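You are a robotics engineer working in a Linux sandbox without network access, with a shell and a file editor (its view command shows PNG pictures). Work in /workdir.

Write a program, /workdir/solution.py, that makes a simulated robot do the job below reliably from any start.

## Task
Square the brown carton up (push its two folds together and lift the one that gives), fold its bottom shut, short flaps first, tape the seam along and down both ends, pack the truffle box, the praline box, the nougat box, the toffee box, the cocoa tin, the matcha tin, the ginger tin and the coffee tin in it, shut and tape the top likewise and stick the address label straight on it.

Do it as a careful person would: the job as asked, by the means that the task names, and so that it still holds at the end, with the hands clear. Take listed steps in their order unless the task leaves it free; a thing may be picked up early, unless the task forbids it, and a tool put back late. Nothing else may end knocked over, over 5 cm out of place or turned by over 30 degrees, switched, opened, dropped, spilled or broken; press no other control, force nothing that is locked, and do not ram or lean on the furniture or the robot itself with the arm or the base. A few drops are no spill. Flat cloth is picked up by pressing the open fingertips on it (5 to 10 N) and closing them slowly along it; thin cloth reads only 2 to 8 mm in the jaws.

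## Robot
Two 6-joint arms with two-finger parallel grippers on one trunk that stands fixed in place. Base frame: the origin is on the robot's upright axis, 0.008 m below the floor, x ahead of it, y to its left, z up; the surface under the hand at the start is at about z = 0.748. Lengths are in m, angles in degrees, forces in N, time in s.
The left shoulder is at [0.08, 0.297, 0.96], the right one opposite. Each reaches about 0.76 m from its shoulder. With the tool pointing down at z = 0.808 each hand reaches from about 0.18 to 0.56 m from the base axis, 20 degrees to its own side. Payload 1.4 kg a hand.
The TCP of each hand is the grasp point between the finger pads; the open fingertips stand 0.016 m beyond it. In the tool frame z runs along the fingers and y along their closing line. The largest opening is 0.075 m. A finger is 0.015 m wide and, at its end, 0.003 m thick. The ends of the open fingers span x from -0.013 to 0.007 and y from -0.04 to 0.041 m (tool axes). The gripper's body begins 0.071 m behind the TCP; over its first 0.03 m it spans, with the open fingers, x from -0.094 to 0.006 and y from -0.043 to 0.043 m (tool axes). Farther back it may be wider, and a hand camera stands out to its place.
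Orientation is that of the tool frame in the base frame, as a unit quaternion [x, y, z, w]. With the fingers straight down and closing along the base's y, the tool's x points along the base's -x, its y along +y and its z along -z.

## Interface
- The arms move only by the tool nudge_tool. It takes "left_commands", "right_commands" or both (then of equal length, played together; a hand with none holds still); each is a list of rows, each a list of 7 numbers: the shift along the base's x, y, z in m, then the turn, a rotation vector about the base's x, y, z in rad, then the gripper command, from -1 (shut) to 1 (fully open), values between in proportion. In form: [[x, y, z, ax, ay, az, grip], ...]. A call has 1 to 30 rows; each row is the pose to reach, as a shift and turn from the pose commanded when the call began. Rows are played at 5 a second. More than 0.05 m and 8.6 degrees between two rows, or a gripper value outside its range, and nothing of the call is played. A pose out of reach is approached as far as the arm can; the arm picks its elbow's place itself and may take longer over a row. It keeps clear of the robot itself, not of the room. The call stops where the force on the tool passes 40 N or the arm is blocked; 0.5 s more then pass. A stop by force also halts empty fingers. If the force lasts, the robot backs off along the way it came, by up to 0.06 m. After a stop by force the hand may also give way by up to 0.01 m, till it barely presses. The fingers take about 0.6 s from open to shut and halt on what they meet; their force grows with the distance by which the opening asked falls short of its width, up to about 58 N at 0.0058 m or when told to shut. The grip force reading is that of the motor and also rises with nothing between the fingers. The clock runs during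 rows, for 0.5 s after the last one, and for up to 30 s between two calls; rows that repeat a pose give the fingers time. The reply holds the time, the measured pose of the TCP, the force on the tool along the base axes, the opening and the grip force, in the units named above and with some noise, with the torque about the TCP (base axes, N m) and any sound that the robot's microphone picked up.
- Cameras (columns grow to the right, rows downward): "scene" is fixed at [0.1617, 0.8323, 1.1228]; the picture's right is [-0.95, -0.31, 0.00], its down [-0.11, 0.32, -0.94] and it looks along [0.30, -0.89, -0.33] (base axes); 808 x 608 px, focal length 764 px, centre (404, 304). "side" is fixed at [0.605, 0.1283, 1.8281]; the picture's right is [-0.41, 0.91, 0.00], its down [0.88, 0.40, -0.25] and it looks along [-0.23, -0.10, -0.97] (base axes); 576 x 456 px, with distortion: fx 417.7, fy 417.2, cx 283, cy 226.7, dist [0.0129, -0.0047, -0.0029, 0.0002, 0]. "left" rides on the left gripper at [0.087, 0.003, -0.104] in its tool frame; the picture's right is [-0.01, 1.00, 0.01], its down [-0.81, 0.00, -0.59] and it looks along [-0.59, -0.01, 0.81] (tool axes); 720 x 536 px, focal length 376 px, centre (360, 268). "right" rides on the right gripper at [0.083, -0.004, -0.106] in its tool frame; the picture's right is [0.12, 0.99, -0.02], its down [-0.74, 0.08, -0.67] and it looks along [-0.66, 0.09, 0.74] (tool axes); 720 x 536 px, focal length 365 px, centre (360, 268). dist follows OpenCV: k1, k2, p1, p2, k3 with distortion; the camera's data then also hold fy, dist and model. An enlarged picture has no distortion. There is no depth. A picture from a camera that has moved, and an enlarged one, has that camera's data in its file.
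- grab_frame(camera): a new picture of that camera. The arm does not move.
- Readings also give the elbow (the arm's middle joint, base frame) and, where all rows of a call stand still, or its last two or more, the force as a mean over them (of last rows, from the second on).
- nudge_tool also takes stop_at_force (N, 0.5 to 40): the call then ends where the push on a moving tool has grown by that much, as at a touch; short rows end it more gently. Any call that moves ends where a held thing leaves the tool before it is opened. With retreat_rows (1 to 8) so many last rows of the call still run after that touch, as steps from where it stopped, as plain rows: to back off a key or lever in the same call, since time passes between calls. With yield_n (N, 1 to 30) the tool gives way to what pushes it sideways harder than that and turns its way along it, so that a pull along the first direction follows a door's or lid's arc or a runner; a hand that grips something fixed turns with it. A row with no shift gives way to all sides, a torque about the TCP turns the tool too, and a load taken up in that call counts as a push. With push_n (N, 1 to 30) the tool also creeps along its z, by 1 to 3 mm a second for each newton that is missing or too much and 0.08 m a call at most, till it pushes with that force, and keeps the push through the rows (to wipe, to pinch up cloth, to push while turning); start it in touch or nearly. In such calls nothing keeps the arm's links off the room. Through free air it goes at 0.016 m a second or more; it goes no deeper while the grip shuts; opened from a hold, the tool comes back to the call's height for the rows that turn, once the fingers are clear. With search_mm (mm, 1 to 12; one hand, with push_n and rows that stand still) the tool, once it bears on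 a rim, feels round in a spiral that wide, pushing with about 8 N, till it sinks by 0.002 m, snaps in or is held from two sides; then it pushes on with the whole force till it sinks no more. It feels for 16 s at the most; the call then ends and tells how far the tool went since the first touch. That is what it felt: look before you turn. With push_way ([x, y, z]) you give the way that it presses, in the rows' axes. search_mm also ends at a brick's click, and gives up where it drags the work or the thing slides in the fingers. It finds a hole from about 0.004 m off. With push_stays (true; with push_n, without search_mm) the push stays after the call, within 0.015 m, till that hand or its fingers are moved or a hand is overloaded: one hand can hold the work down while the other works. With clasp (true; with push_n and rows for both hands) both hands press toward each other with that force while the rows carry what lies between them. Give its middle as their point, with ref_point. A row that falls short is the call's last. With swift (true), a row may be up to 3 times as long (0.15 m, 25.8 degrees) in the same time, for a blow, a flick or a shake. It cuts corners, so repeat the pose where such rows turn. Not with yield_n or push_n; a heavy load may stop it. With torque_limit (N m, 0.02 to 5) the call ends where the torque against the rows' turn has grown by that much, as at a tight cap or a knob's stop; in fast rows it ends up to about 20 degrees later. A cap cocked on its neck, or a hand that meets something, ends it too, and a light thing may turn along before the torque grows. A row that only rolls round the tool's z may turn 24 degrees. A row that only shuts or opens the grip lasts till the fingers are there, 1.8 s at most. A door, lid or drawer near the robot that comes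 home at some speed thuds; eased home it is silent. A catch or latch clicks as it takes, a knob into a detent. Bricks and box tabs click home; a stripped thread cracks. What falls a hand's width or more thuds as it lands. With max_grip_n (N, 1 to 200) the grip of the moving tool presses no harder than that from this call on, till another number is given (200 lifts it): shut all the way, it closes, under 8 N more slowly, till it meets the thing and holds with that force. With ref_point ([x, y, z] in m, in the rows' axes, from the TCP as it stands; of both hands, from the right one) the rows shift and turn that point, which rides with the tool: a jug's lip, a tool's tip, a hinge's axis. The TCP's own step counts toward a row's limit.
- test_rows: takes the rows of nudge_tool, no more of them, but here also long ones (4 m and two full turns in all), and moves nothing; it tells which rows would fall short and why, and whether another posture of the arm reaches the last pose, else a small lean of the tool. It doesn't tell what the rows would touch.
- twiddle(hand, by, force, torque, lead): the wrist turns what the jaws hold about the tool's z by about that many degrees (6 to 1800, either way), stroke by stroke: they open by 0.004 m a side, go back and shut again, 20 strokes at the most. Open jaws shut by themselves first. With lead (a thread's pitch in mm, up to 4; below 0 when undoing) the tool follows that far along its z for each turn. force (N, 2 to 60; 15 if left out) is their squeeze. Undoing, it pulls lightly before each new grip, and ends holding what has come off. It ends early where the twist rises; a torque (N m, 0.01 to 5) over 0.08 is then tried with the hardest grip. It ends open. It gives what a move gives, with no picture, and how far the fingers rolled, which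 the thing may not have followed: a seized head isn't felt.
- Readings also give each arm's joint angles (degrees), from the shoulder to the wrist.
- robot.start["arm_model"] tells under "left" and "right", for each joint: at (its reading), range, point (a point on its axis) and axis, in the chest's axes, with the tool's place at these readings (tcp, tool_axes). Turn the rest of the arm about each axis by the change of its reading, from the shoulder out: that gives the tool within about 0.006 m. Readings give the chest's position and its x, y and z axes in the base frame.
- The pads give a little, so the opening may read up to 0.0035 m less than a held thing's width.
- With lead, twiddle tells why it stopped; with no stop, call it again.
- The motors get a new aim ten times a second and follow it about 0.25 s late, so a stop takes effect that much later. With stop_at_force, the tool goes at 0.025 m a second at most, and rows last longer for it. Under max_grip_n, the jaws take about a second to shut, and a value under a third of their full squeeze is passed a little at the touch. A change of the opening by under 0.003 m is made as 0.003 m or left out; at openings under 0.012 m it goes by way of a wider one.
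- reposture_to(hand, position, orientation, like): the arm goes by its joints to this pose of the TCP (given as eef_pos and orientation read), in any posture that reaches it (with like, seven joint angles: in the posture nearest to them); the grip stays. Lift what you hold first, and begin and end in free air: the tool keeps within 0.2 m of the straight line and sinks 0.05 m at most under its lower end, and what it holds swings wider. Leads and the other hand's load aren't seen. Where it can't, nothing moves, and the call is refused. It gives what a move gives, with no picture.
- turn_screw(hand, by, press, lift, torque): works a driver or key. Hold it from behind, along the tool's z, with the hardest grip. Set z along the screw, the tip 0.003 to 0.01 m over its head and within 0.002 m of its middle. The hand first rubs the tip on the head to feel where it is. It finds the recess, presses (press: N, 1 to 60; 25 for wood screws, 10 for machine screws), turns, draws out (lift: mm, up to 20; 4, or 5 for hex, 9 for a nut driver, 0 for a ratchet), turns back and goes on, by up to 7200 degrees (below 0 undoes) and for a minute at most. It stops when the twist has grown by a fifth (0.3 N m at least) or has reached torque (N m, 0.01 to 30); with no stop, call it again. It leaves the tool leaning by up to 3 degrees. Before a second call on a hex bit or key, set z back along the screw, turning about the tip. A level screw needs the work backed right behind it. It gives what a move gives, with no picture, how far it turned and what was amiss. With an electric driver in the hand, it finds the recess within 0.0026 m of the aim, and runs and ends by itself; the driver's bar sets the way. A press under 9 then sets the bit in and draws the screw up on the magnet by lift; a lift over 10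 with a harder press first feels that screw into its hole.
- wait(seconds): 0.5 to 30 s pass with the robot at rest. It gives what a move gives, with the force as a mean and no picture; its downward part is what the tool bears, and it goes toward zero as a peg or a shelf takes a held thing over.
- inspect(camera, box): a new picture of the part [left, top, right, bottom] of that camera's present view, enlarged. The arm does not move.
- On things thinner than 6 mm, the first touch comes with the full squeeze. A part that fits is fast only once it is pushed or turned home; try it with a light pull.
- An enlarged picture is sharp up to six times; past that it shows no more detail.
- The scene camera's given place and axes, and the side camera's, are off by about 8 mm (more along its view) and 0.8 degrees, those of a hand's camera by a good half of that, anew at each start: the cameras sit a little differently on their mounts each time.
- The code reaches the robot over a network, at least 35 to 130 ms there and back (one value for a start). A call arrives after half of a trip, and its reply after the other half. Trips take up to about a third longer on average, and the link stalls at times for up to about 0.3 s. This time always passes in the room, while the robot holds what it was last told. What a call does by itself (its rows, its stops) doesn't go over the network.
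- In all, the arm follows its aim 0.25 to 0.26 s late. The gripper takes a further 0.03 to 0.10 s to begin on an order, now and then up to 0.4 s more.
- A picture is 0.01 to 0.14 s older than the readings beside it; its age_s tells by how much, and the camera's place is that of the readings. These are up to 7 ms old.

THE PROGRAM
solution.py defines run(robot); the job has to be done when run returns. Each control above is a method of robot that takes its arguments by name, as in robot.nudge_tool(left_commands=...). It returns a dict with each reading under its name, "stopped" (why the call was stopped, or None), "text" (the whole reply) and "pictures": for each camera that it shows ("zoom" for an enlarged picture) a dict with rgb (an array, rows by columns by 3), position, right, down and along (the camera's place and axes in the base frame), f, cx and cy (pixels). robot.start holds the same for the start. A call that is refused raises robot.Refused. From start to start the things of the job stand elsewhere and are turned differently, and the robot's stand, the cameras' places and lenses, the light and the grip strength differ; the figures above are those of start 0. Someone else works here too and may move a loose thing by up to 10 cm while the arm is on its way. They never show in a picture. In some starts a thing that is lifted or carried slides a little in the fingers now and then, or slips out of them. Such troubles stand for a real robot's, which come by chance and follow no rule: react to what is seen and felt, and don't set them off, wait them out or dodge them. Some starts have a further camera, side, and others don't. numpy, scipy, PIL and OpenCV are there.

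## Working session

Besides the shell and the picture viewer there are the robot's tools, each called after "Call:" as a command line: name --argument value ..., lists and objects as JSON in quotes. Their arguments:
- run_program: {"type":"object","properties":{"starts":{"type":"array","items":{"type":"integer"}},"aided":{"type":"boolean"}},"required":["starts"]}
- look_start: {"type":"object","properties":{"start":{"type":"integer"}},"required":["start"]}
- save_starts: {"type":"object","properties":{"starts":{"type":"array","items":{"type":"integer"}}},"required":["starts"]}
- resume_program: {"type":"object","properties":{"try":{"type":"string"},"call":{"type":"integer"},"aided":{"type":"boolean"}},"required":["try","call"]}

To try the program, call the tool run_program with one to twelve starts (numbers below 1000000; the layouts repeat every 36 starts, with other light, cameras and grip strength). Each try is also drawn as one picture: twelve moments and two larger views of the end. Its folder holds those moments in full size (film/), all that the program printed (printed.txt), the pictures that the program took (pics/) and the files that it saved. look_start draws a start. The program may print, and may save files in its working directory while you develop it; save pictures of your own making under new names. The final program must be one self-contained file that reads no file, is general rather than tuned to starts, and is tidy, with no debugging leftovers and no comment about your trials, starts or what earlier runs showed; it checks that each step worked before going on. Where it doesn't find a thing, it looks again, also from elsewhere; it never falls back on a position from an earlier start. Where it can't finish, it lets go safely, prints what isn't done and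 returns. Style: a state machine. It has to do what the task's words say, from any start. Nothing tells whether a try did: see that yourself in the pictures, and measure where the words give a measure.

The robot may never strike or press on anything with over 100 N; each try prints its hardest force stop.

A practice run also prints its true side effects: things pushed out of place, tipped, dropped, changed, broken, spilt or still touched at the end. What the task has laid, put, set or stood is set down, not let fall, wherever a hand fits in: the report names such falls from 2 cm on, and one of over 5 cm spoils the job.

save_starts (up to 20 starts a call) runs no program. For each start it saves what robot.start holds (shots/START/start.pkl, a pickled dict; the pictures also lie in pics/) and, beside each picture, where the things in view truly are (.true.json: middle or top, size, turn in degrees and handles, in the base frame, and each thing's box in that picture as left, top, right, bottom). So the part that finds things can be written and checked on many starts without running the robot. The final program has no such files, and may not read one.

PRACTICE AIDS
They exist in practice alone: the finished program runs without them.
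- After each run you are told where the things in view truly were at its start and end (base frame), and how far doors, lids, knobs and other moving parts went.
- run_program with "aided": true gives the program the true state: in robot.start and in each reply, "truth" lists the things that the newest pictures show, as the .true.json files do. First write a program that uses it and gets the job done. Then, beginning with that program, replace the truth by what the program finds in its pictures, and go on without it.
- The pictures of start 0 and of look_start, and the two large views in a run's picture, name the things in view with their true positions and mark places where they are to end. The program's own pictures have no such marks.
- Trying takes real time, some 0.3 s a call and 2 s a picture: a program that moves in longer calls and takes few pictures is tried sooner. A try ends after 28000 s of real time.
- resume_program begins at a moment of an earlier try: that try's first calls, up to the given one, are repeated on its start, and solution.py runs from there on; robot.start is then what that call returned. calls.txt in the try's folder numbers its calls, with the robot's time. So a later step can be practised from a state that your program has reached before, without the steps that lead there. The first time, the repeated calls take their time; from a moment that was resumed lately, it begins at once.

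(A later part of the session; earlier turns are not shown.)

```bash
cd /workdir/dev; cat core.py rig.py
```

```text
import math
import numpy as np
import cv2
from scipy.spatial.transform import Rotation

X, Y, Z = np.eye(3)


# ---------------------------------------------------------------- geometry

def vec(*a):
    return np.array(a, float)


def norm(v):
    return float(np.linalg.norm(v))


def unit(v):
    return np.asarray(v, float) / norm(v)


def sin(deg):
    return math.sin(math.radians(deg))


def cos(deg):
    return math.cos(math.radians(deg))


def heading(deg):
    return vec(cos(deg), sin(deg), 0)


def bearing(v):
    return math.degrees(math.atan2(v[1], v[0]))


def wrap(deg, period=360):
    return (deg + period / 2) % period - period / 2


def expm(w):
    return cv2.Rodrigues(np.asarray(w, float))[0]


def rot(axis, deg):
    return expm(unit(axis) * math.radians(deg))


def rotvec(R):
    return Rotation.from_matrix(R).as_rotvec()


def angle(A, B):
    return math.degrees(norm(rotvec(A @ B.T)))


def frame(z, x):
    """Tool axes with the fingers along z and the camera's side toward x."""
    z = unit(z)
    x = unit(x - z * np.dot(x, z))
    return np.column_stack([x, np.cross(z, x), z])


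class Pose:
    """A place and three axes. `a @ b` chains two poses or carries points (rows) out of frame a."""

    def __init__(self, p=(0, 0, 0), R=np.eye(3)):
        self.p, self.R = np.array(p, float), np.array(R, float)

    def __matmul__(self, other):
        if isinstance(other, Pose):
            return Pose(self.p + self.R @ other.p, self.R @ other.R)
        return np.asarray(other, float) @ self.R.T + self.p

    def __add__(self, shift):
        return Pose(self.p + shift, self.R)

    def inv(self):
        return Pose(-self.R.T @ self.p, self.R.T)

    def toward(self, other, s):
        return Pose(self.p + (other.p - self.p) * s, expm(rotvec(other.R @ self.R.T) * s) @ self.R)

    def back(self, d):
        """The tool drawn back along its fingers."""
        return self + -d * self.R[:, 2]


def twist(x):
    return Pose(x[:3], expm(x[3:]))


def flat(p, yaw):
    return Pose(p, rot(Z, yaw))


# ---------------------------------------------------------------- kinematics

TIP = vec(-.003, 0, .016)
STIFFNESS = vec(80, 80, 80, 10, 10, 10)


def tip_at(point, R, tip=TIP):
    return Pose(point - R @ tip, R)


def hand_balls(opening):
    """Balls (x, y, z, radius) that fill the gripper, in tool axes."""
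    balls = []
    for z, xs, out, r in ((.011, (-.008, .002), .002, .005), (0, (-.009, .001), .003, .007),
                          (-.018, (-.022, -.002), .005, .010), (-.038, (-.048, -.026, -.005), .008, .013),
                          (-.058, (-.082, -.055, -.03, -.007), .011, .014)):
        balls += [(x, s * (opening / 2 + out), z, r) for x in xs for s in (1, -1)]
    balls += [(x, y, -.086, .023) for x in (-.075, -.044, -.013) for y in (-.024, .024)]
    balls += [(-.044, 0, -.125, .04), (-.044, 0, -.166, .042), (.095, 0, -.118, .019)]
    balls += [(x, 0, -.125, .009) for x in (.01, .03, .05, .07)]
    return np.array(balls)


class Chain:
    """One arm: base yaw, three pitch joints, wrist yaw and roll."""
    USED = [0, 1, 3, 4, 5, 6]
    LEVEL = np.radians([0, 0, 90, 0, 90, 0])

    def __init__(self, model, chest):
        used = self.USED
        self.limits = np.radians(model['range'])[used]
        self.zero = np.radians(model['at'])[used]
        self.points = chest @ np.array(model['point'])[used]
        self.axes = np.array([unit(chest.R @ model['axis'][i]) for i in used])
        self.tool = chest @ Pose(model['tcp'], Rotation.from_matrix(np.array(model['tool_axes']).T).as_matrix())
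        self.tool, self.points, self.axes = self.joints(self.LEVEL)
        self.zero = self.LEVEL
        base, shoulder, elbow, pitch, yaw, roll = self.points
        self.base, self.shoulder = base, shoulder
        self.upper, self.fore, self.neck = norm(elbow - shoulder), norm(pitch - elbow), yaw[0] - pitch[0]
        self.bend = math.atan2(pitch[2] - elbow[2], pitch[0] - elbow[0])
        centre = vec(yaw[0], roll[1], roll[2])
        self.wrist = self.tool.inv() @ centre
        self.sign = np.sign([self.axes[0, 2], 1, 1, 1, self.axes[4, 2], self.axes[5, 0]])
        links = [(1, shoulder + (elbow - shoulder) * s, .048) for s in (0, .25, .5, .75, 1)]
        links += [(2, pitch - X * d, .04) for d in (0, .05, .1, .15, .2)]
        links += [(3, centre + Z * .055, .04), (3, (pitch + centre) / 2 + Z * .035, .036)]
        self.link, self.link_ball = [k[0] for k in links], np.array([[*k[1], k[2]] for k in links])

    def frames(self, Q):
        """Turn and shift of each link for rows of joint angles."""
        R, t, out = np.eye(3)[None], np.zeros((1, 3)), []
        for axis, point, a in zip(self.axes, self.points, (np.atleast_2d(Q) - self.zero).T):
            K = np.cross(np.eye(3), axis)
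            step = np.eye(3) + np.sin(a)[:, None, None] * K + (1 - np.cos(a))[:, None, None] * (K @ K)
            t = t + (R @ (point - step @ point)[..., None])[..., 0]
            R = R @ step
            out.append((R, t))
        return out

    def joints(self, q):
        links = [Pose(t[0], R[0]) for R, t in self.frames(q)]
        return (links[-1] @ self.tool, np.array([k @ p for k, p in zip(links, self.points)]),
                np.array([k.R @ a for k, a in zip(links, self.axes)]))

    def pose(self, q):
        R, t = self.frames(q)[-1]
        return Pose(t[0], R[0]) @ self.tool

    def balls(self, Q, hand):
        """Centres (rows, balls, 3) and radii of the arm's balls, then of the given ones of the hand."""
        links = self.frames(Q)
        arm = np.stack([links[i][0] @ b[:3] + links[i][1] for i, b in zip(self.link, self.link_ball)], 1)
        R, t = links[-1]
        tool = (self.tool @ hand[:, :3]) @ R.transpose(0, 2, 1) + t[:, None]
        return np.concatenate([arm, tool], 1), np.r_[self.link_ball[:, 3], hand[:, 3]]

    def solve_all(self, P, R):
        """Joint angles for rows of tool places and axes, and their margins in degrees (below 0: out of reach)."""
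        w = P + R @ self.wrist - self.base
        turn = np.arctan2(w[:, 1], w[:, 0])
        c, s = np.cos(turn), np.sin(turn)
        yaw = np.arcsin(np.clip(c * R[:, 1, 2] - s * R[:, 0, 2], -1, 1))
        pitch = (np.arctan2(-R[:, 2, 2], c * R[:, 0, 2] + s * R[:, 1, 2]) + np.pi / 2) % (2 * np.pi) - np.pi / 2
        roll = np.arctan2(c * R[:, 1, 0] - s * R[:, 0, 0], c * R[:, 1, 1] - s * R[:, 0, 1])
        a = np.hypot(w[:, 0], w[:, 1]) - (self.shoulder[0] - self.base[0]) - self.neck * np.cos(pitch)
        b = w[:, 2] - (self.shoulder[2] - self.base[2]) + self.neck * np.sin(pitch)
        d = np.hypot(a, b)
        elbow = np.arccos(np.clip((d * d - self.upper ** 2 - self.fore ** 2) / (2 * self.upper * self.fore), -1, 1))
        lift = np.arctan2(a, b) - np.arctan2(self.fore * np.sin(elbow), self.upper + self.fore * np.cos(elbow))
        elbow += self.bend - np.pi / 2
        Q = self.LEVEL + self.sign * np.column_stack([turn, lift, elbow, pitch - lift - elbow, yaw, roll])
        margin = np.degrees(np.minimum(Q - self.limits[:, 0], self.limits[:, 1] - Q).min(1))
        return Q, np.minimum(margin, (self.upper + self.fore - d) * 1000)

    def solve(self, pose):
        Q, margin = self.solve_all(pose.p[None], pose.R[None])
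        return Q[0], margin[0]

    def strain(self, q, forces):
        """How far the soft joints give while the arm exerts (force, point) pairs."""
        _, points, axes = self.joints(q)
        return sum(np.sum(axes * np.cross(at - points, force), 1) for force, at in forces) / STIFFNESS


# ---------------------------------------------------------------- room and paths

class Block:
    """An obstacle: a box with a pose and half sizes."""

    def __init__(self, pose, half):
        self.pose, self.half = pose, np.array(half, float)

    def distance(self, points):
        d = np.abs((points - self.pose.p) @ self.pose.R) - self.half
        return np.sqrt((np.maximum(d, 0) ** 2).sum(-1)) + np.minimum(d.max(-1), 0)


ROBOT = [Block(Pose(middle), half) for middle, half in (
    ((.02, 0, .62), (.135, .49, .275)), ((.06, .3, .94), (.055, .06, .05)), ((.06, -.3, .94), (.055, .06, .05)),
    ((-.03, 0, 1.2), (.035, .04, .5)), ((-.03, 0, 1.56), (.12, .12, .1)))]


def gap_between(a, b):
    """Least gap between two sets of balls, row by row."""
    d = np.linalg.norm(a[0][:, :, None] - b[0][:, None], axis=-1) - a[1][:, None] - b[1]
    return d.min((1, 2))


class Space:
    """The room as one arm has it, with its hand's balls and the other arm's."""

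    def __init__(self, chain, hand, blocks, other=None):
        self.chain, self.hand, self.blocks, self.other = chain, hand, ROBOT + list(blocks), other
        self.slack = np.r_[np.full(len(chain.link), .008), np.clip(np.linalg.norm(hand[:, :3], axis=1) * .05, 0, .008)]

    def gaps(self, Q):
        centres, radii = self.chain.balls(Q, self.hand)
        centres, radii = centres[:, 2:], (radii + self.slack)[2:]
        gap = np.min([(b.distance(centres[:, 1:]) - radii[1:]).min(1) for b in self.blocks], 0)
        own = len(self.chain.link) - 2
        gap = np.minimum(gap, .02 + gap_between((centres[:, :3], radii[:3]), (centres[:, own:], radii[own:])))
        if self.other is not None:
            gap = np.minimum(gap, gap_between((centres, radii), self.other) - .01)
        return gap

    def route(self, q0, q1, margin=.02):
        """Joint way points from q0 to q1. Near its two ends the way may be as tight as they are."""
        ends = np.array([q0, q1])
        tight = np.minimum(self.gaps(ends) - .001, margin)

        def free(a, b):
            Q = np.linspace(a, b, int(np.abs(b - a).max() / .025) + 2)
            away = np.abs(Q[:, None] - ends).max(2)
            return (self.gaps(Q) >= np.minimum((tight + np.maximum(away - .03, 0) * .03).min(1), margin)).all()

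        if free(q0, q1):
            return [q0, q1]
        rng = np.random.default_rng(0)
        low = np.maximum(self.chain.limits[:, 0] + .1, ends.min(0) - .8)
        high = np.minimum(self.chain.limits[:, 1] - .1, ends.max(0) + .8)
        low[2] = max(low[2], .5)
        trees = [[(q0, None)], [(q1, None)]]
        for i in range(3000):
            tree, other = trees[i % 2], trees[1 - i % 2]
            aim = rng.uniform(low, high)
            near = min(tree, key=lambda node: norm(node[0] - aim))
            new = near[0] + (aim - near[0]) * min(1, rng.uniform(.15, .7) / norm(aim - near[0]))
            if not free(near[0], new):
                continue
            tree.append((new, near))
            meet = min(other, key=lambda node: norm(node[0] - new))
            if free(new, meet[0]):
                halves = [[], []]
                for half, node in ((halves[i % 2], tree[-1]), (halves[1 - i % 2], meet)):
                    while node:
                        half.append(node[0])
                        node = node[1]
                return shortened(halves[0][::-1] + halves[1], free, rng)
        return None


def shortened(way, free, rng):
    for _ in range(60):
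        if len(way) < 3:
            break
        i, j = sorted(rng.choice(len(way) - 1, 2, replace=False))
        a, b = (way[k] + (way[k + 1] - way[k]) * rng.uniform() for k in (i, j))
        if free(way[i], way[j + 1]):
            way = way[:i + 1] + way[j + 1:]
        elif free(a, b):
            way = way[:i + 1] + [a, b] + way[j + 1:]
    return way


# ---------------------------------------------------------------- moving the arms

class Trouble(Exception):
    """A step did not work."""


class Aim:
    """A way point: tool pose, the force to exert at a tool point there, and the jaws' opening (None: as before)."""

    def __init__(self, pose, force=(0, 0, 0), opening=None, at=TIP):
        self.pose, self.force, self.opening, self.at = pose, np.array(force, float), opening, at

    def toward(self, other, s):
        pose = self.pose.toward(other.pose, s)
        start, end = self.pose @ other.at, other.pose @ other.at
        return Aim(tip_at(start + (end - start) * s, pose.R, other.at), self.force + (other.force - self.force) * s,
                   other.opening, other.at)


class Arm:
    FULL = .075
    MOST = np.radians([5, 5, 5, 14, 14, 8])

    def __init__(self, name, model, reading):
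        self.name, self.model, self.chest = name, model, Pose(reading['chest position'])
        self.chain = self.nominal = Chain(model, self.chest)
        self.errors = np.zeros(15)
        self.load, self.weight = np.zeros((0, 4)), (0, TIP)
        self.read(reading)
        self.opening = self.width
        self.restart()

    def calibrate(self, errors):
        """Take these errors into account: six joint offsets, the base's shift, the camera's shift and turn."""
        q = self.solve(self.aim.pose)[0] + errors[:6] - self.errors[:6]
        self.errors, self.chain = errors, Chain(self.model, self.chest + errors[6:9])
        self.aim = Aim(self.chain.pose(q), self.aim.force, None, self.aim.at)

    def read(self, reading):
        key = self.name + '_'
        self.read_pose = Pose(reading[key + 'eef_pos'], Rotation.from_quat(reading[key + 'orientation']).as_matrix())
        self.read_q = self.nominal.solve(self.read_pose)[0]
        self.force = np.array(reading.get(key + 'mean force', reading[key + 'ft_force']))
        self.width, self.squeeze = reading[key + 'gripper_width'], reading[key + 'gripper_force']

    def restart(self):
        """After a stop the arm is told to stay where it is."""
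        self.command, self.aim, self.bias = self.read_pose, Aim(self.pose), np.zeros(6)

    @property
    def q(self):
        return self.read_q + self.errors[:6]

    @property
    def pose(self):
        return self.chain.pose(self.q)

    def solve(self, pose):
        return self.chain.solve(pose)

    def reach(self, pose):
        return self.solve(pose)[1]

    def hand(self, opening=None):
        return np.vstack([hand_balls(self.width if opening is None else opening), self.load])

    def balls(self, q=None):
        return self.chain.balls(self.q if q is None else q, self.hand())

    def row(self, aim):
        """The command that brings the soft arm, with its offsets, to an aim."""
        q = self.solve(aim.pose)[0]
        strain = self.chain.strain(q, [(aim.force, aim.pose @ aim.at), (Z * self.weight[0], aim.pose @ self.weight[1])])
        return self.nominal.pose(np.clip(q + strain + self.bias - self.errors[:6], *(self.chain.limits + (.02, -.02)).T))

    def lag(self):
        """How far the tool's working point is from its aim."""
        return self.aim.pose @ self.aim.at - self.pose @ self.aim.at

    def correct(self, gain=1):
        """Add to the joints' commands what they fell short by."""
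        self.bias = np.clip(self.bias + gain * (self.solve(self.aim.pose)[0] - self.q), -self.MOST, self.MOST)


class Rig:
    """Both arms and the cameras."""

    def __init__(self, robot, model):
        self.robot = robot
        self.left, self.right = self.arms = [Arm(name, model[name], robot.start) for name in ('left', 'right')]

    def other(self, arm):
        return self.right if arm is self.left else self.left

    def call(self, name, **arguments):
        try:
            reply = getattr(self.robot, name)(**arguments)
        except self.robot.Refused as refusal:
            raise Trouble(f'{name} was refused: {refusal}')
        if 'left_eef_pos' in reply:
            for arm in self.arms:
                arm.read(reply)
        return reply

    def play(self, rows, **options):
        """Play rows of aims, equally many for each arm. Returns why it stopped early, or None."""
        lists = {}
        for arm, aims in rows.items():
            lists[arm], opening = [], arm.opening
            for aim in aims:
                if arm.reach(aim.pose) < -1:
                    raise Trouble(f'the {arm.name} hand does not reach {np.round(aim.pose.p, 3)}')
                opening = opening if aim.opening is None else aim.opening
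                lists[arm].append((arm.row(aim), opening, aim))
        steps = [{arm: (arm.command, arm.opening, arm.aim) for arm in lists}]
        for row in zip(*lists.values()):
            last, row = steps[-1], dict(zip(lists, row))
            n = max(int(max(norm(row[a][0].p - last[a][0].p) / .048, angle(row[a][0].R, last[a][0].R) / 8.3)) for a in row)
            steps += [{a: (last[a][0].toward(row[a][0], (i + 1) / (n + 1)), *row[a][1:]) for a in row} for i in range(n + 1)]
        for i in range(1, len(steps), 30):
            part = steps[i:i + 30]
            commands = {arm.name + '_commands': [
                [*map(float, step[arm][0].p - arm.command.p), *map(float, rotvec(step[arm][0].R @ arm.command.R.T)),
                 float(np.clip(2 * step[arm][1] / Arm.FULL - 1, -1, 1))] for step in part] for arm in lists}
            reply = self.call('nudge_tool', **commands, **options)
            stopped = reply['stopped'] or ('out of reach' if 'out of reach' in reply['text'] else None)
            for arm in lists:
                arm.command, arm.opening, arm.aim = part[-1][arm]
                if stopped:
                    arm.restart()
            if stopped:
                return stopped
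        return None

    def go(self, ways, speed=.1, spin=30, hold=0, **options):
        """Move along straight lines through way points (poses or aims), the arms in step."""
        ways = {arm: [w if isinstance(w, Aim) else Aim(w) for w in (way if isinstance(way, list) else [way])]
                for arm, way in ways.items()}
        rows, last = {arm: [] for arm in ways}, {arm: arm.aim for arm in ways}
        for i in range(max(map(len, ways.values()))):
            aims = {arm: way[min(i, len(way) - 1)] for arm, way in ways.items()}
            seconds = max(max(norm(a.pose @ a.at - last[arm].pose @ a.at) / speed, angle(a.pose.R, last[arm].pose.R) / spin,
                              norm(a.force - last[arm].force) / 15) for arm, a in aims.items())
            n = max(1, math.ceil(seconds * 5 - .2))
            for arm, aim in aims.items():
                rows[arm] += [last[arm].toward(aim, (j + 1) / n) for j in range(n)]
            last = aims
        return self.play({arm: row + row[-1:] * hold for arm, row in rows.items()}, **options)

    def jaws(self, arm, opening, hold=2, **options):
        aim = arm.aim
        return self.play({arm: [Aim(aim.pose, aim.force, opening, aim.at)] * (1 + hold)}, **options)

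    def settle(self, *arms, tolerance=.0015, tries=3):
        """Make up for friction and load until the tools are where they are aimed."""
        for _ in range(tries):
            late = [arm for arm in arms if norm(arm.lag()) > tolerance]
            if not late:
                return
            for arm in late:
                arm.correct()
            self.play({arm: [arm.aim] * 2 for arm in late})

    def creep(self, ways, speed=.06, **options):
        """Follow way points one call at a time, each made up for how far the soft arms fell short of the last."""
        for i in range(max(map(len, ways.values()))):
            for arm in ways:
                arm.correct(.9)
            stopped = self.go({arm: way[min(i, len(way) - 1)] for arm, way in ways.items()}, speed, hold=1, **options)
            if stopped:
                return stopped
        return None

    def space(self, arm, blocks, opening=None, other=True):
        opening = max(arm.width, opening or 0)
        return Space(arm.chain, arm.hand(opening), blocks, self.other(arm).balls() if other else None)

    def travel(self, goals, blocks, opening=None, margin=.02, pace=1.):
        """Bring the hands to poses by a free way: together where that is clear, else one after the other."""
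        ends = {}
        for arm, pose in goals.items():
            ends[arm], reach = arm.solve(pose)
            if reach < 0:
                raise Trouble(f'the {arm.name} hand does not reach {np.round(pose.p, 3)}')
        rows = None
        if len(goals) == 2:
            ways = {arm: self.space(arm, blocks, opening, False).route(arm.q, q, margin) for arm, q in ends.items()}
            if all(ways.values()):
                rows = {arm: joint_rows(arm.chain, way, pace) for arm, way in ways.items()}
                n = max(map(len, rows.values()))
                rows = {arm: np.array(r + r[-1:] * (n - len(r))) for arm, r in rows.items()}
                gaps = gap_between(*(arm.balls(r) for arm, r in rows.items()))
                if gaps.min() < min(.04, gaps[0] - .002, gaps[-1] - .002):
                    rows = None
        if rows:
            return self.follow(rows, opening)
        waiting = list(goals)
        while waiting:
            for arm in waiting:
                space = self.space(arm, blocks, opening)
                way = space.route(arm.q, ends[arm], margin) if len(waiting) == 1 or space.gaps(ends[arm])[0] > -.01 else None
                if way:
                    break
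            else:
                raise Trouble(f'no free way for the {arm.name} hand')
            self.follow({arm: joint_rows(arm.chain, way, pace)}, opening)
            waiting.remove(arm)

    def follow(self, rows, opening):
        for arm in rows:
            arm.bias = np.zeros(6)
        stopped = self.play({arm: [Aim(arm.chain.pose(q), opening=opening) for q in r] for arm, r in rows.items()})
        if stopped:
            raise Trouble(f'an arm was stopped on its way: {stopped}')


def joint_rows(chain, way, pace):
    """Rows along joint way points, with a short rest at each sharp corner."""
    rows = []
    for i, (a, b) in enumerate(zip(way, way[1:])):
        if i and np.dot(unit(b - a + 1e-9), unit(a - way[i - 1] + 1e-9)) < .7:
            rows.append(a)
        poses = [chain.pose(q) for q in np.linspace(a, b, 5)]
        length = sum(max(norm(u.p - v.p) / .04, angle(u.R, v.R) / 8) for u, v in zip(poses, poses[1:]))
        rows += list(np.linspace(a, b, int(max(length, np.abs(b - a).max() / .15) / pace) + 2)[1:])
    return rows
```

```bash
cd /workdir/dev; cat box.py gun.py fold.py xlib.py mk.sh
```

```text
# ---------------------------------------------------------------- the carton

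LONG, SHORT, WALL, FLAP, BOARD = .23, .16, .101, .08, .0035
SLOTS = (.0043, .0043)


class Carton:
    """The upright carton. Its frame lies in the middle of the upper hinges, x toward the right end."""

    def __init__(self, pose, depth, corner=90):
        self.pose, self.depth, self.corner = pose, depth, corner
        self.folds = {'left': 0, 'right': 0, 'front': 0, 'back': 0}

    def hinge(self, side):
        """Middle of a flap's hinge, the wall's outward normal and half the hinge's length."""
        u, up = self.pose.R[:, 0], self.pose.R[:, 2]
        across = self.pose.R @ heading(self.corner)
        sign = 1 if side in ('right', 'back') else -1
        if side in ('front', 'back'):
            return self.pose.p + sign * across * SHORT / 2, sign * np.cross(up, u), LONG / 2
        return self.pose.p + sign * u * LONG / 2 - up * BOARD, sign * np.cross(across, up), SHORT / 2

    def flap(self, side, fold):
        """Frame on the middle of the hinge: z toward the flap's free edge, x out of its outer face."""
        at, out, _ = self.hinge(side)
        up = self.pose.R[:, 2]
        return Pose(at, frame(cos(fold) * up - sin(fold) * out, cos(fold) * out + sin(fold) * up))

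    def blocks(self, without=()):
        blocks = []
        for side, fold in self.folds.items():
            half = self.hinge(side)[2]
            blocks.append(Block(self.flap(side, 0) @ Pose((0, 0, -self.depth / 2)), (.002, half, self.depth / 2)))
            if side not in without:
                blocks.append(Block(self.flap(side, fold) @ Pose((0, 0, FLAP / 2)), (.002, half, FLAP / 2)))
        return blocks

    def solids(self, legs=True, slots=None):
        slots = slots or SLOTS
        solids = []
        for side, fold in self.folds.items():
            half, short = self.hinge(side)[2], side in ('left', 'right')
            wall, height, cut = self.flap(side, 0), WALL - 2 * BOARD * short, slots[short]
            solids += [Solid(wall, oblong(0, BOARD, -half, half), -height, 0, BROWN),
                       Solid(self.flap(side, fold), oblong(0, BOARD, cut - half, half - cut), 0, FLAP, BROWN, True)]
            if legs:
                solids.append(Solid(wall @ Pose((0, 0, -height), rot(X, 180)), oblong(0, BOARD, cut - half, half - cut), 0, FLAP, BROWN, True))
        return solids


# ---------------------------------------------------------------- choosing the hand's attitude

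def attitudes(step=10):
    """Tool axes that point level or below, with every roll."""
    out = []
    for lean in range(0, 91, step):
        for toward in np.linspace(0, 360, max(1, round(360 / step * sin(lean))), endpoint=False):
            tip = rot(heading(toward - 90), lean) @ frame(-Z, -X)
            out += [tip @ rot(Z, roll) for roll in range(0, 360, step)]
    return np.array(out)


ATTITUDES = attitudes()
FINGER_TIP = np.array([(x, y, .016) for x in (-.013, .007) for y in (-.0023, .0023)])
FINGER_ROOT = np.array([(x, s * y, -.062) for x, y in ((-.07, .012), (.007, .024)) for s in (1, -1)])


# ---------------------------------------------------------------- the tape gun

ROLLER, ROLLER_RADIUS, GUN_HEIGHT = vec(.1422, -.052, .001), .0115, .029
GUN_BALLS = np.array([(.038 + .03 * cos(a), .009 + .03 * sin(a), 0, .028) for a in range(0, 360, 45)]
                     + [(*ROLLER[:2], z, ROLLER_RADIUS) for z in (-.017, 0, .015)]
                     + [(x, y, z, r) for x, y, r in ((.122, -.036, .012), (.1, -.04, .014)) for z in (-.015, .012)]
                     + [(x, -.0165, -.004, .018) for x in (-.138, -.11, -.08, -.05, -.03)])


def gun_grasp(reverse, lean=20, gx=None):
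    """The tool on the handle, in the gun's frame; reversed, its camera is on the side of the roll."""
    gx = gx or (-.045 if reverse else -.065)
    return Pose((gx, -.0165, -.003), frame(sin(lean) * X - cos(lean) * Z, X if reverse else -X))


def gun_blocks(gun):
    return [Block(gun @ Pose((.038, .009, -.002)), (.052, .052, .027)), Block(gun @ Pose((.118, -.04, -.002)), (.036, .024, .027)),
            Block(gun @ Pose((-.085, -.0165, -.008)), (.069, .011, .021))]


def gun_on(roller, travel, phi):
    """The gun with its roller at a point, rolling along `travel`, its handle tipped back by phi."""
    gx, gy = sin(phi) * travel - cos(phi) * Z, -cos(phi) * travel - sin(phi) * Z
    return tip_at(roller, np.column_stack([gx, gy, np.cross(gx, gy)]), ROLLER)


def tape_way(C, tab=.05, first=10, last=-55):
    """Roller places, gun angle and inward normal, from the right wall over the seam and down the left one."""
    half, r, way = LONG / 2 + BOARD, ROLLER_RADIUS, []
    for z in np.linspace(-tab, -.012, 4):
        way.append((vec(half + r, 0, z), first, -X))
    for a in (15, 45, 75):
        way.append((vec(half - .007 + (r + .005) * cos(a), 0, -.0035 + (r + .005) * sin(a)), first - 5, -vec(cos(a), 0, sin(a))))
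    for x in np.linspace(half - .02, .02 - half, 11):
        way.append((vec(x, 0, BOARD + r), np.interp(x, (-half, 0, half), (last + 5, -5, 0)), -Z))
    for a in (105, 135, 165):
        way.append((vec(.007 - half + (r + .005) * cos(a), 0, -.0035 + (r + .005) * sin(a)), last, -vec(cos(a), 0, sin(a))))
    for z in np.linspace(-.012, -tab - .02, 5):
        way.append((vec(-half - r, 0, z), last, X))
    return [(C.pose @ p, phi, C.pose.R @ n) for p, phi, n in way]


def merit(b, arm, way, blocks, opening=0, other=True):
    Q, m = arm.chain.solve_all(np.array([p.p for p in way]), np.array([p.R for p in way]))
    if m.min() < 0: return m.min() / 20 - 5
    sp = b.space(arm, blocks, 0, other); sp.hand = arm.hand(opening)
    return min(m.min() / 20, sp.gaps(Q).min() / .015 + .3)


def on_flap(C, side, fold, slant, turn, off, r=.058):
    F = C.flap(side, fold)
    return pinch(F.p + F.R[:, 1] * off, -F.R[:, 2], turn * F.R[:, 1], slant * turn, r)


def push_way(b, arm, C, side, blocks, folds, offs=(-.04, -.02, 0, .02, .04), other=True, rho=.055, verbose=True):
    at, out, half = C.hinge(side); along = np.cross(Z, out)
    R = ATTITUDES
    roots = np.einsum('nij,kj->nki', R, FINGER_ROOT - TIP)
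    slants = np.degrees(np.arctan2(-roots @ out, roots @ Z))
    cam, heel = slants.max(1), slants.min(1)
    sp = b.space(arm, list(blocks) + C.blocks([side]), 0, other); sp.hand = arm.hand(0)
    layers = []
    for fold in folds:
        F = C.flap(side, fold); normal = F.R[:, 0]
        Rs = R[(cam < fold + 10) & (heel > fold - 172)]
        tips = np.einsum('nij,kj->nki', Rs, FINGER_TIP)
        P = F @ vec(BOARD, 0, rho) - Rs @ TIP + normal * ((Rs @ TIP) @ normal - (tips @ normal).min(1))[:, None]
        O = np.repeat(offs, len(P)); P = np.tile(P, (len(offs), 1)) + O[:, None] * along; Rs = np.tile(Rs, (len(offs), 1, 1))
        Q, m = arm.chain.solve_all(P, Rs)
        k = np.flatnonzero(m > 3)
        if not len(k): return None
        score = np.minimum(m[k] / 20, sp.gaps(Q[k]) / .015 + .2).clip(max=1)
        order = np.argsort(-score + np.abs(O[k]))[:1500]; order = order[score[order] > 0]
        if not len(order): print('none at', fold); return None
        k = k[order]
        layers.append((P[k], Rs[k], O[k], score[order]))
    cost, back = (1 - layers[0][3]) ** 2, []
    for a, c in zip(layers, layers[1:]):
        total = cost[:, None] + (3 - a[1].reshape(-1, 9) @ c[1].reshape(-1, 9).T) * 2 + ((a[2][:, None] - c[2]) / .08) ** 2
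        back.append(total.argmin(0)); cost = total.min(0) + (1 - c[3]) ** 2
    i = [cost.argmin()]
    for k in back[::-1]: i.append(k[i[-1]])
    way = [Pose(l[0][j], l[1][j]) for l, j in zip(layers, i[::-1])]
    if verbose: print(arm.name, side, round(cost.min(), 2), [(round(float(l[3][j]), 1), float(l[2][j])) for l, j in zip(layers, i[::-1])], [(int(bearing(p.R[:, 2])), int(math.degrees(math.acos(-p.R[2, 2].clip(-1,1)))), int(bearing(p.R[:, 0]))) for p in way])
    return way


def crease_way(C, side, cam, lv, lu, off, deep=.03):
    """One finger folds the flap in, the other ends outside the wall."""
    at, out, half = C.hinge(side); along = np.cross(Z, out)
    R = rot(out, lv) @ rot(along, lu) @ frame(-Z, cam * along)
    s = -np.sign(R[:, 1] @ out)
    corner = max((-.013, .007), key=lambda x: -R[2, 0] * x)
    way = []
    for a, rho in [(-22, .058), (-8, .058)] + [(a, .058) for a in range(5, 96, 10)] + [(108, .058), (122, deep / sin(32))]:
        K = vec(corner, s * (.0375 + .0023 * (a < 90)), .016)
        way.append(Aim(tip_at(C.flap(side, a) @ vec(BOARD, 0, rho) + along * off, R, K), opening=.075, at=K))
    return way


def best(options, score):
    scored = sorted(((score(*o), o) for o in options), key=lambda k: -k[0])
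    print('best', [(round(float(s), 2), o) for s, o in scored[:4]])
    return scored[0][1]


def edge_way(C, side, cam, lean, off, deep=.045, start=0, force=7, shift=0):
    """The fingertips lie across the flap's free edge and press it down along its arc."""
    at, out, half = C.hinge(side); along = np.cross(Z, out)
    R = rot(out, lean) @ frame(-Z, cam * out)
    way = []
    for a in [start] + [a for a in (6, 13, 22, 32, 42, 52) if start + 4 < a]:
        point = C.flap(side, a) @ vec(BOARD * (.5 + .5 * min(a / 30, 1)), 0, FLAP) + along * off + out * (shift + .008 * (a / 52) ** 2)
        way.append(Aim(tip_at(point, R), -Z * np.interp(a, (20, 50), (force, 4))))
    point = at - out * .056 + along * off + out * shift
    way += [Aim(tip_at(point + Z * h, R), -Z * 4) for h in np.linspace(min(.03, way[-1].pose.p[2] - at[2] - .03), -deep, 5)]
    return way


def press_edge(b, arm, C, side, B, deep=.045, start=0, show=True, offs=None, force=8, shift=0, cams=(1,)):
    offs = offs or ((-.045, -.03, 0, .03, .045) if side in ('left', 'right') else (-.06, -.03, 0, .03, .06))
    blocks = B + C.blocks([side] + ['front'] * (side == 'back'))
    o = best(product(cams, range(-50, 51, 10), offs), lambda *o: merit(b, arm, [a.pose for a in edge_way(C, side, *o, deep, start)], blocks) - abs(o[1]) / 300 - abs(o[2]))
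    way = edge_way(C, side, *o, deep, start, force, shift)
    b.travel({arm: way[0].pose + Z * .012}, B + C.blocks(), opening=0); b.settle(arm)
    if show: b.pic(arm.name, f'h{b.n}')
    b.go({arm: Aim(way[0].pose, -Z * 2)}, speed=.03, hold=1); b.say(arm)
    if arm.lag()[2] > .004: raise Trouble('missed')
    for i in range(1, len(way), 3):
        for aim in way[i:i + 3]:
            lag = arm.lag()
            if lag[2] < -.016: b.say(arm); raise Trouble('jam')
            lag[2] *= i > 3
            arm.bias += .8 * (arm.solve(arm.aim.pose + lag)[0] - arm.solve(arm.aim.pose)[0])
            b.go({arm: aim}, speed=.04, hold=1)
        b.say(arm)
        if show: b.pic('side', f'p{b.n}'); b.brief('C', tag=side)
    return way


def squeeze_way(C, side, cam, lean, tilt, off, deep=.03):
    at, out, half = C.hinge(side); along = np.cross(Z, out)
    R = rot(out, lean) @ rot(along, tilt) @ frame(-Z, cam * along)
    return [tip_at(at + along * off - out * h + Z * z, R) for h, z in ((.012, .05), (.012, 0), (.012, -deep), (.003, -deep))]


def squeeze(b, arm, C, side, B, widths=(.05, .03, .02, .012)):
    blocks = B + C.blocks([side])
    o = best(product((1, -1), range(-40, 41, 10), (-10, 0, 10), (-.04, -.02, 0, .02, .04)), lambda *o: merit(b, arm, squeeze_way(C, side, *o), blocks, .075) - abs(o[1]) / 300 - abs(o[2]) / 100 - abs(o[3]))
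    way = squeeze_way(C, side, *o)
    b.travel({arm: way[0]}, B + C.blocks(), opening=.075); b.settle(arm)
    b.go({arm: [Aim(w, -Z * 3) for w in way[1:3]]}, speed=.05, hold=1); b.say(arm); b.pic('side', f'q{b.n}'); b.brief('C')
    for w in widths:
        b.go({arm: Aim(way[3], opening=w)}, hold=4); b.say(arm); print('  grip', b.reply[arm.name + '_gripper_force']); b.pic('side', f'q{b.n}'); b.brief('C'); b.pic(arm.name, f'h{b.n}'); b.brief('C')
    b.go({arm: [Aim(way[2], opening=.075), way[1], way[0]]}, speed=.03)


def hold_way(C, cam, lean, off, gap=.05):
    """The open hand straddles the seam and presses both long flaps shut."""
    u, v = C.pose.R[:, 0], C.pose.R[:, 1]
    R = rot(v, lean) @ frame(-Z, cam * u)
    K = vec(max((-.013, .007), key=lambda x: -R[2, 0] * x), 0, .016)
    return [Aim(tip_at(C.pose @ vec(off, 0, BOARD + h), R, K), -Z * f, w, K) for h, f, w in ((.075, 0, .075), (.04, 2, .075), (.02, 6, .075), (.01, 8, .06), (0, 10, gap))]


def true_gun(b):
    t = b.truth['red tape gun']
    return flat(t['centre'], t['yaw'])


def take_gun(b, gun, reverse, B):
    R = b.right; g = gun_grasp(reverse); P = gun @ g
    b.travel({R: P + Z * .06}, B + gun_blocks(gun), opening=.05); b.settle(R)
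    b.pic('right', f'g{b.n}')
    b.go({R: P}, speed=.06, hold=1); b.settle(R); b.jaws(R, 0, hold=4); b.say(R)
    R.load = np.column_stack([g.inv() @ GUN_BALLS[:, :3], GUN_BALLS[:, 3]]); R.weight = (4.4, g.inv() @ vec(.015, 0, 0))
    b.pic('right', f'g{b.n}')
    b.go({R: P + Z * .03}, speed=.05, hold=1); b.say(R); b.pic('right', f'g{b.n}')
    return g


def lay_gun(b, gun, g, B):
    R = b.right; P = gun @ g
    b.travel({R: P + Z * .03}, B, pace=.7); b.settle(R)
    b.go({R: P}, speed=.03, hold=1); R.weight = (0, TIP); R.load = np.zeros((0, 4)); b.go({R: P}, hold=1); b.say(R)
    b.jaws(R, .05, hold=3); b.go({R: P + Z * .06})


def gun_spot(b, B, zt, home):
    R = b.right; out = []
    for x, y in product(np.arange(.24, .6, .02), np.arange(-.7, 0, .02)):
        for rel in (-100, -90, -80, 80, 90, 100):
            yaw = bearing(vec(x, y, 0) - R.chain.base) + rel
            gun = tip_at(vec(x, y, zt + GUN_HEIGHT), rot(Z, yaw), vec(-.055, 0, 0))
            if (gun @ vec(.038, .009, 0))[0] < .3: continue
            pts = gun @ GUN_BALLS[:, :3]
            gap = min((k.distance(pts) - GUN_BALLS[:, 3]).min() for k in B[1:] + ROBOT)
            if gap < .01: continue
            m = min(merit(b, R, [gun @ gun_grasp(r), gun @ gun_grasp(r) + Z * .06], B[1:], .05) for r in (0, 1))
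            out.append((min(m, gap / .03, 1) - norm(gun.p - home.p), x, y, yaw, gap, m, gun))
    out.sort(key=lambda k: -k[0]); print([np.round(o[:6], 3) for o in out[:3]])
    return out[0][-1]


def shut(b, C, B, force=14, off=-.08):
    L = b.left
    o = best(product((-1,), range(-60, 61, 10), (off,)), lambda *o: merit(b, L, [a.pose for a in hold_way(C, *o)], B + C.blocks(['front', 'back']), .075) - abs(o[1]) / 300)
    way = hold_way(C, *o)
    b.travel({L: way[0].pose}, B + C.blocks(), opening=.075); b.settle(L)
    a = way[-1]
    b.go({L: way[1:] + [Aim(a.pose, -Z * force, None, a.at)]}, speed=.04, hold=2); b.say(L)
    C.folds.update(front=90, back=90)


def local(C, arm):
    return np.round(C.pose.inv() @ (arm.pose @ arm.aim.at) * 1e3), np.round(C.pose.R.T @ arm.lag() * 1e3), np.round(C.pose.R.T @ arm.force, 1)


def steady(b, C, B, path, force=16):
    """The left hand bears on the back flap, clear of the gun's way."""
    L, R = b.arms
    Q = np.array([R.solve(p)[0] for p in path]); c, r = R.balls(Q); r = r + np.where(np.arange(len(r)) < len(r) - len(R.load), .02, 0)
    swept = (c.reshape(1, -1, 3), np.tile(r, len(Q)))
    Rs = ATTITUDES[ATTITUDES[:, 2, 2] < -.7][::2]; sp = b.space(L, B + C.blocks(['back']), 0, False); sp.hand = L.hand(0)
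    P = C.pose @ vec(-.01, .06, BOARD) - Rs @ TIP; Ql, m = L.chain.solve_all(P, Rs); k = np.flatnonzero(m > 8)
    balls = L.chain.balls(Ql[k], hand_balls(0))
    gap = np.concatenate([gap_between((balls[0][i:i + 50], balls[1]), swept) for i in range(0, len(k), 50)])
    score = np.minimum(np.minimum(gap / .025, m[k] / 20), sp.gaps(Ql[k]) / .01 + .5).clip(max=1) - Rs[k, 2, 2] * .5 - abs(Rs[k, 2, 0]) * .2
    i = k[score.argmax()]; print('steady', score.max(), gap[score.argmax()], m[i], np.round(C.pose.R.T @ Rs[i], 2).T[::2])
    K = FINGER_TIP[(FINGER_TIP @ Rs[i].T)[:, 2].argmin()]
    pose = tip_at(C.pose @ vec(-.01, .06, BOARD), Rs[i], K)
    b.travel({L: pose + Z * .015}, B + C.blocks(), opening=0, margin=.012); b.settle(L)
    b.go({L: [Aim(pose, -Z * 2, at=K), Aim(pose, -Z * force, at=K)]}, speed=.04, hold=2); b.say(L)

import pickle, os, time
from itertools import product
from PIL import Image
np.set_printoptions(precision=4, suppress=True, linewidth=170)
MODEL = pickle.load(open('/workdir/shots/0/start.pkl', 'rb'))['arm_model']
DOWN = frame(-Z, -X)


class Dev(Rig):
    def __init__(s, robot, keep=None, n=0, cal=None):
        s.n = n; s.truth = {}; s.log = []; s.extra = {}
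        super().__init__(robot, robot.start.get('arm_model') or MODEL)
        if keep:
            k = pickle.load(open('/workdir/runs/' + keep + '.pkl', 'rb'))
            s.n, s.truth, s.extra = k['n'], k['truth'], k['extra']
            for a, d in zip(s.arms, k['arms']):
                a.command = Pose(*d['command'])
                a.aim = Aim(Pose(*d['pose']), d['force'], None, d['at'])
                a.opening, a.load, a.weight, a.bias = d['rest']
                if len(a.bias) == 3: a.bias = np.zeros(6)
        if cal is not None:
            for i, a in enumerate(s.arms):
                aim = a.aim
                a.calibrate(pickle.load(open(f'/workdir/dev/cal{cal}.pkl', 'rb'))[a.name])
                if keep and np.any(k['arms'][i].get('errors', 0)): a.aim = aim
        s.tr(robot.start)

    def tr(s, r):
        s.last = {t['name']: t for t in r.get('truth') or []}
        s.truth.update(s.last)

    def call(s, name, **k):
        s.n += 1
        r = super().call(name, **k); s.tr(r); s.reply = r
        if name == 'nudge_tool':
            extra = [l for l in r['text'].split('\n') if not (l.startswith(('left_', 'right_', 'chest', 'time')) or 'joints allow' in l)]
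            if extra or r['stopped']: print('  !!', s.n, r['stopped'], extra)
        return r

    def say(s, *arms):
        for a in arms or s.arms:
            print(f'#{s.n} {a.name[0]} tip', a.pose @ a.aim.at, 'e', np.round((a.pose @ a.aim.at - a.aim.pose @ a.aim.at) * 1e3).astype(int), 'F', np.round(a.force, 1), 'w%.1f' % (a.width * 1e3))

    def pic(s, cam, name=None, box=None):
        r = s.call('inspect', camera=cam, box=[int(b) for b in box]) if box is not None else s.call('grab_frame', camera=cam)
        c = dict(r['pictures']['zoom' if box is not None else cam])
        rec = {k: v for k, v in c.items() if k != 'rgb'}
        rec.update(cam=cam, n=s.n, name=name, truth=dict(s.last), arms=[dict(p=a.read_pose.p, R=a.read_pose.R, q=a.read_q, w=a.width, f=a.force) for a in s.arms])
        s.log.append(rec); pickle.dump(s.log, open('log.pkl', 'wb'))
        if name: Image.fromarray(c['rgb']).save(name + '.png')
        return c

    def zoom(s, cam, base, P, rad, name):
        Q = np.array([base[k] for k in ('right', 'down', 'along')]) @ (P - base['position'])
        u = Q[:2] / Q[2] * base['f'] + [base['cx'], base['cy']]; r = rad / Q[2] * base['f']
        H, W = base['rgb'].shape[:2]
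        return s.pic(cam, name, [max(0, u[0] - r * 1.3), max(0, u[1] - r), min(W, u[0] + r * 1.3), min(H, u[1] + r)])

    def keep(s, tag):
        print('KEEP', tag, 'call', s.n)
        t = lambda P: (P.p, P.R)
        pickle.dump(dict(truth=s.truth, n=s.n, extra=s.extra, arms=[dict(command=t(a.command), errors=a.errors, pose=t(a.aim.pose), force=a.aim.force, at=a.aim.at, rest=(a.opening, a.load, a.weight, a.bias)) for a in s.arms]), open(f'{tag}.pkl', 'wb'))

    def brief(s, *names, tag=''):
        o = []
        for n, t in s.last.items():
            if n.startswith('brown carton') and 'inside' not in n:
                k = ''.join(w[0] for w in n.replace('back', 'Back').split()[2:]) if n != 'brown carton' else 'C'
                o.append(k + ('=%.0f' % t['now'] if 'now' in t else '') + ('@%.3f,%.3f,%.3f' % tuple(t['centre']) if k in names else ''))
        print('  T', tag, ' '.join(sorted(o)))

    def c(s, n):
        return np.array(s.truth[n if n in s.truth else 'brown carton ' + n]['centre'])

    def things(s, zt, card=.72):
        B = [Block(Pose((.6, 0, zt - .05)), (.45, .8, .05)), Block(Pose((card + .12, -.1, zt + .12)), (.12, .3, .14))]
        for n, t in s.truth.items():
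            if n.endswith(('tin', 'box')): B.append(Block(flat(t['centre'], t['yaw']), (.023, .023, .019)))
            if n == 'red tape gun' and t['tilt'] < 10: B.append(Block(flat(t['centre'], t['yaw']), (.155, .065, .03)))
            if n == 'address label': B.append(Block(flat(np.array(t['centre']) - Z * .04, t['yaw']), (.07, .1, .04)))
        return B


def clasp_pose(c, n, d, w, g=30):
    return tip_at(c - n * w, frame(cos(g) * n + sin(g) * d, d), vec(-.013, 0, .016))


def start0(b):
    from json import load
    for t in load(open('/workdir/shots/0/pics/000_side.true.json'))['things']: b.truth.setdefault(t['name'], t)
    b.truth.setdefault('red tape gun', dict(centre=[.36, -.37, .777], yaw=-8, tilt=0))


def pinch(hinge, d, e, g, r=.055):
    """Pinch a flap: d from its free edge to the hinge, e along the hinge (the way the tool slants)."""
    return Pose(hinge - d * r, frame(cos(g) * d + sin(g) * e, -e))


def true_carton(b, zt, legs=True):
    t = b.truth['brown carton']; yaw = t['yaw']
    f, k = b.c('brown carton'), b.c('back wall')
    d = rot(Z, -yaw) @ (k - f)
    mid = (f + k) / 2; h = .181 if legs else .1045
    return Carton(flat((mid[0], mid[1], zt + h), yaw), h, math.degrees(math.acos(d[0] / .16)))


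def wrench(a, about):
    """Force and moment that the arm exerts, from its joints' lag."""
    q = a.chain.solve(a.read_pose)[0]; tau = (a.chain.solve(a.command)[0] - q) * STIFFNESS
    _, P, A = a.chain.joints(q)
    J = np.hstack([np.cross(A, about - P), A])
    return np.linalg.solve(J, tau)
#!/bin/bash
cd /workdir/dev; cat core.py rig.py see.py box.py gun.py xlib.py fold.py "$@" > ../solution.py; python3 -m py_compile ../solution.py && rm -rf ../__pycache__
```

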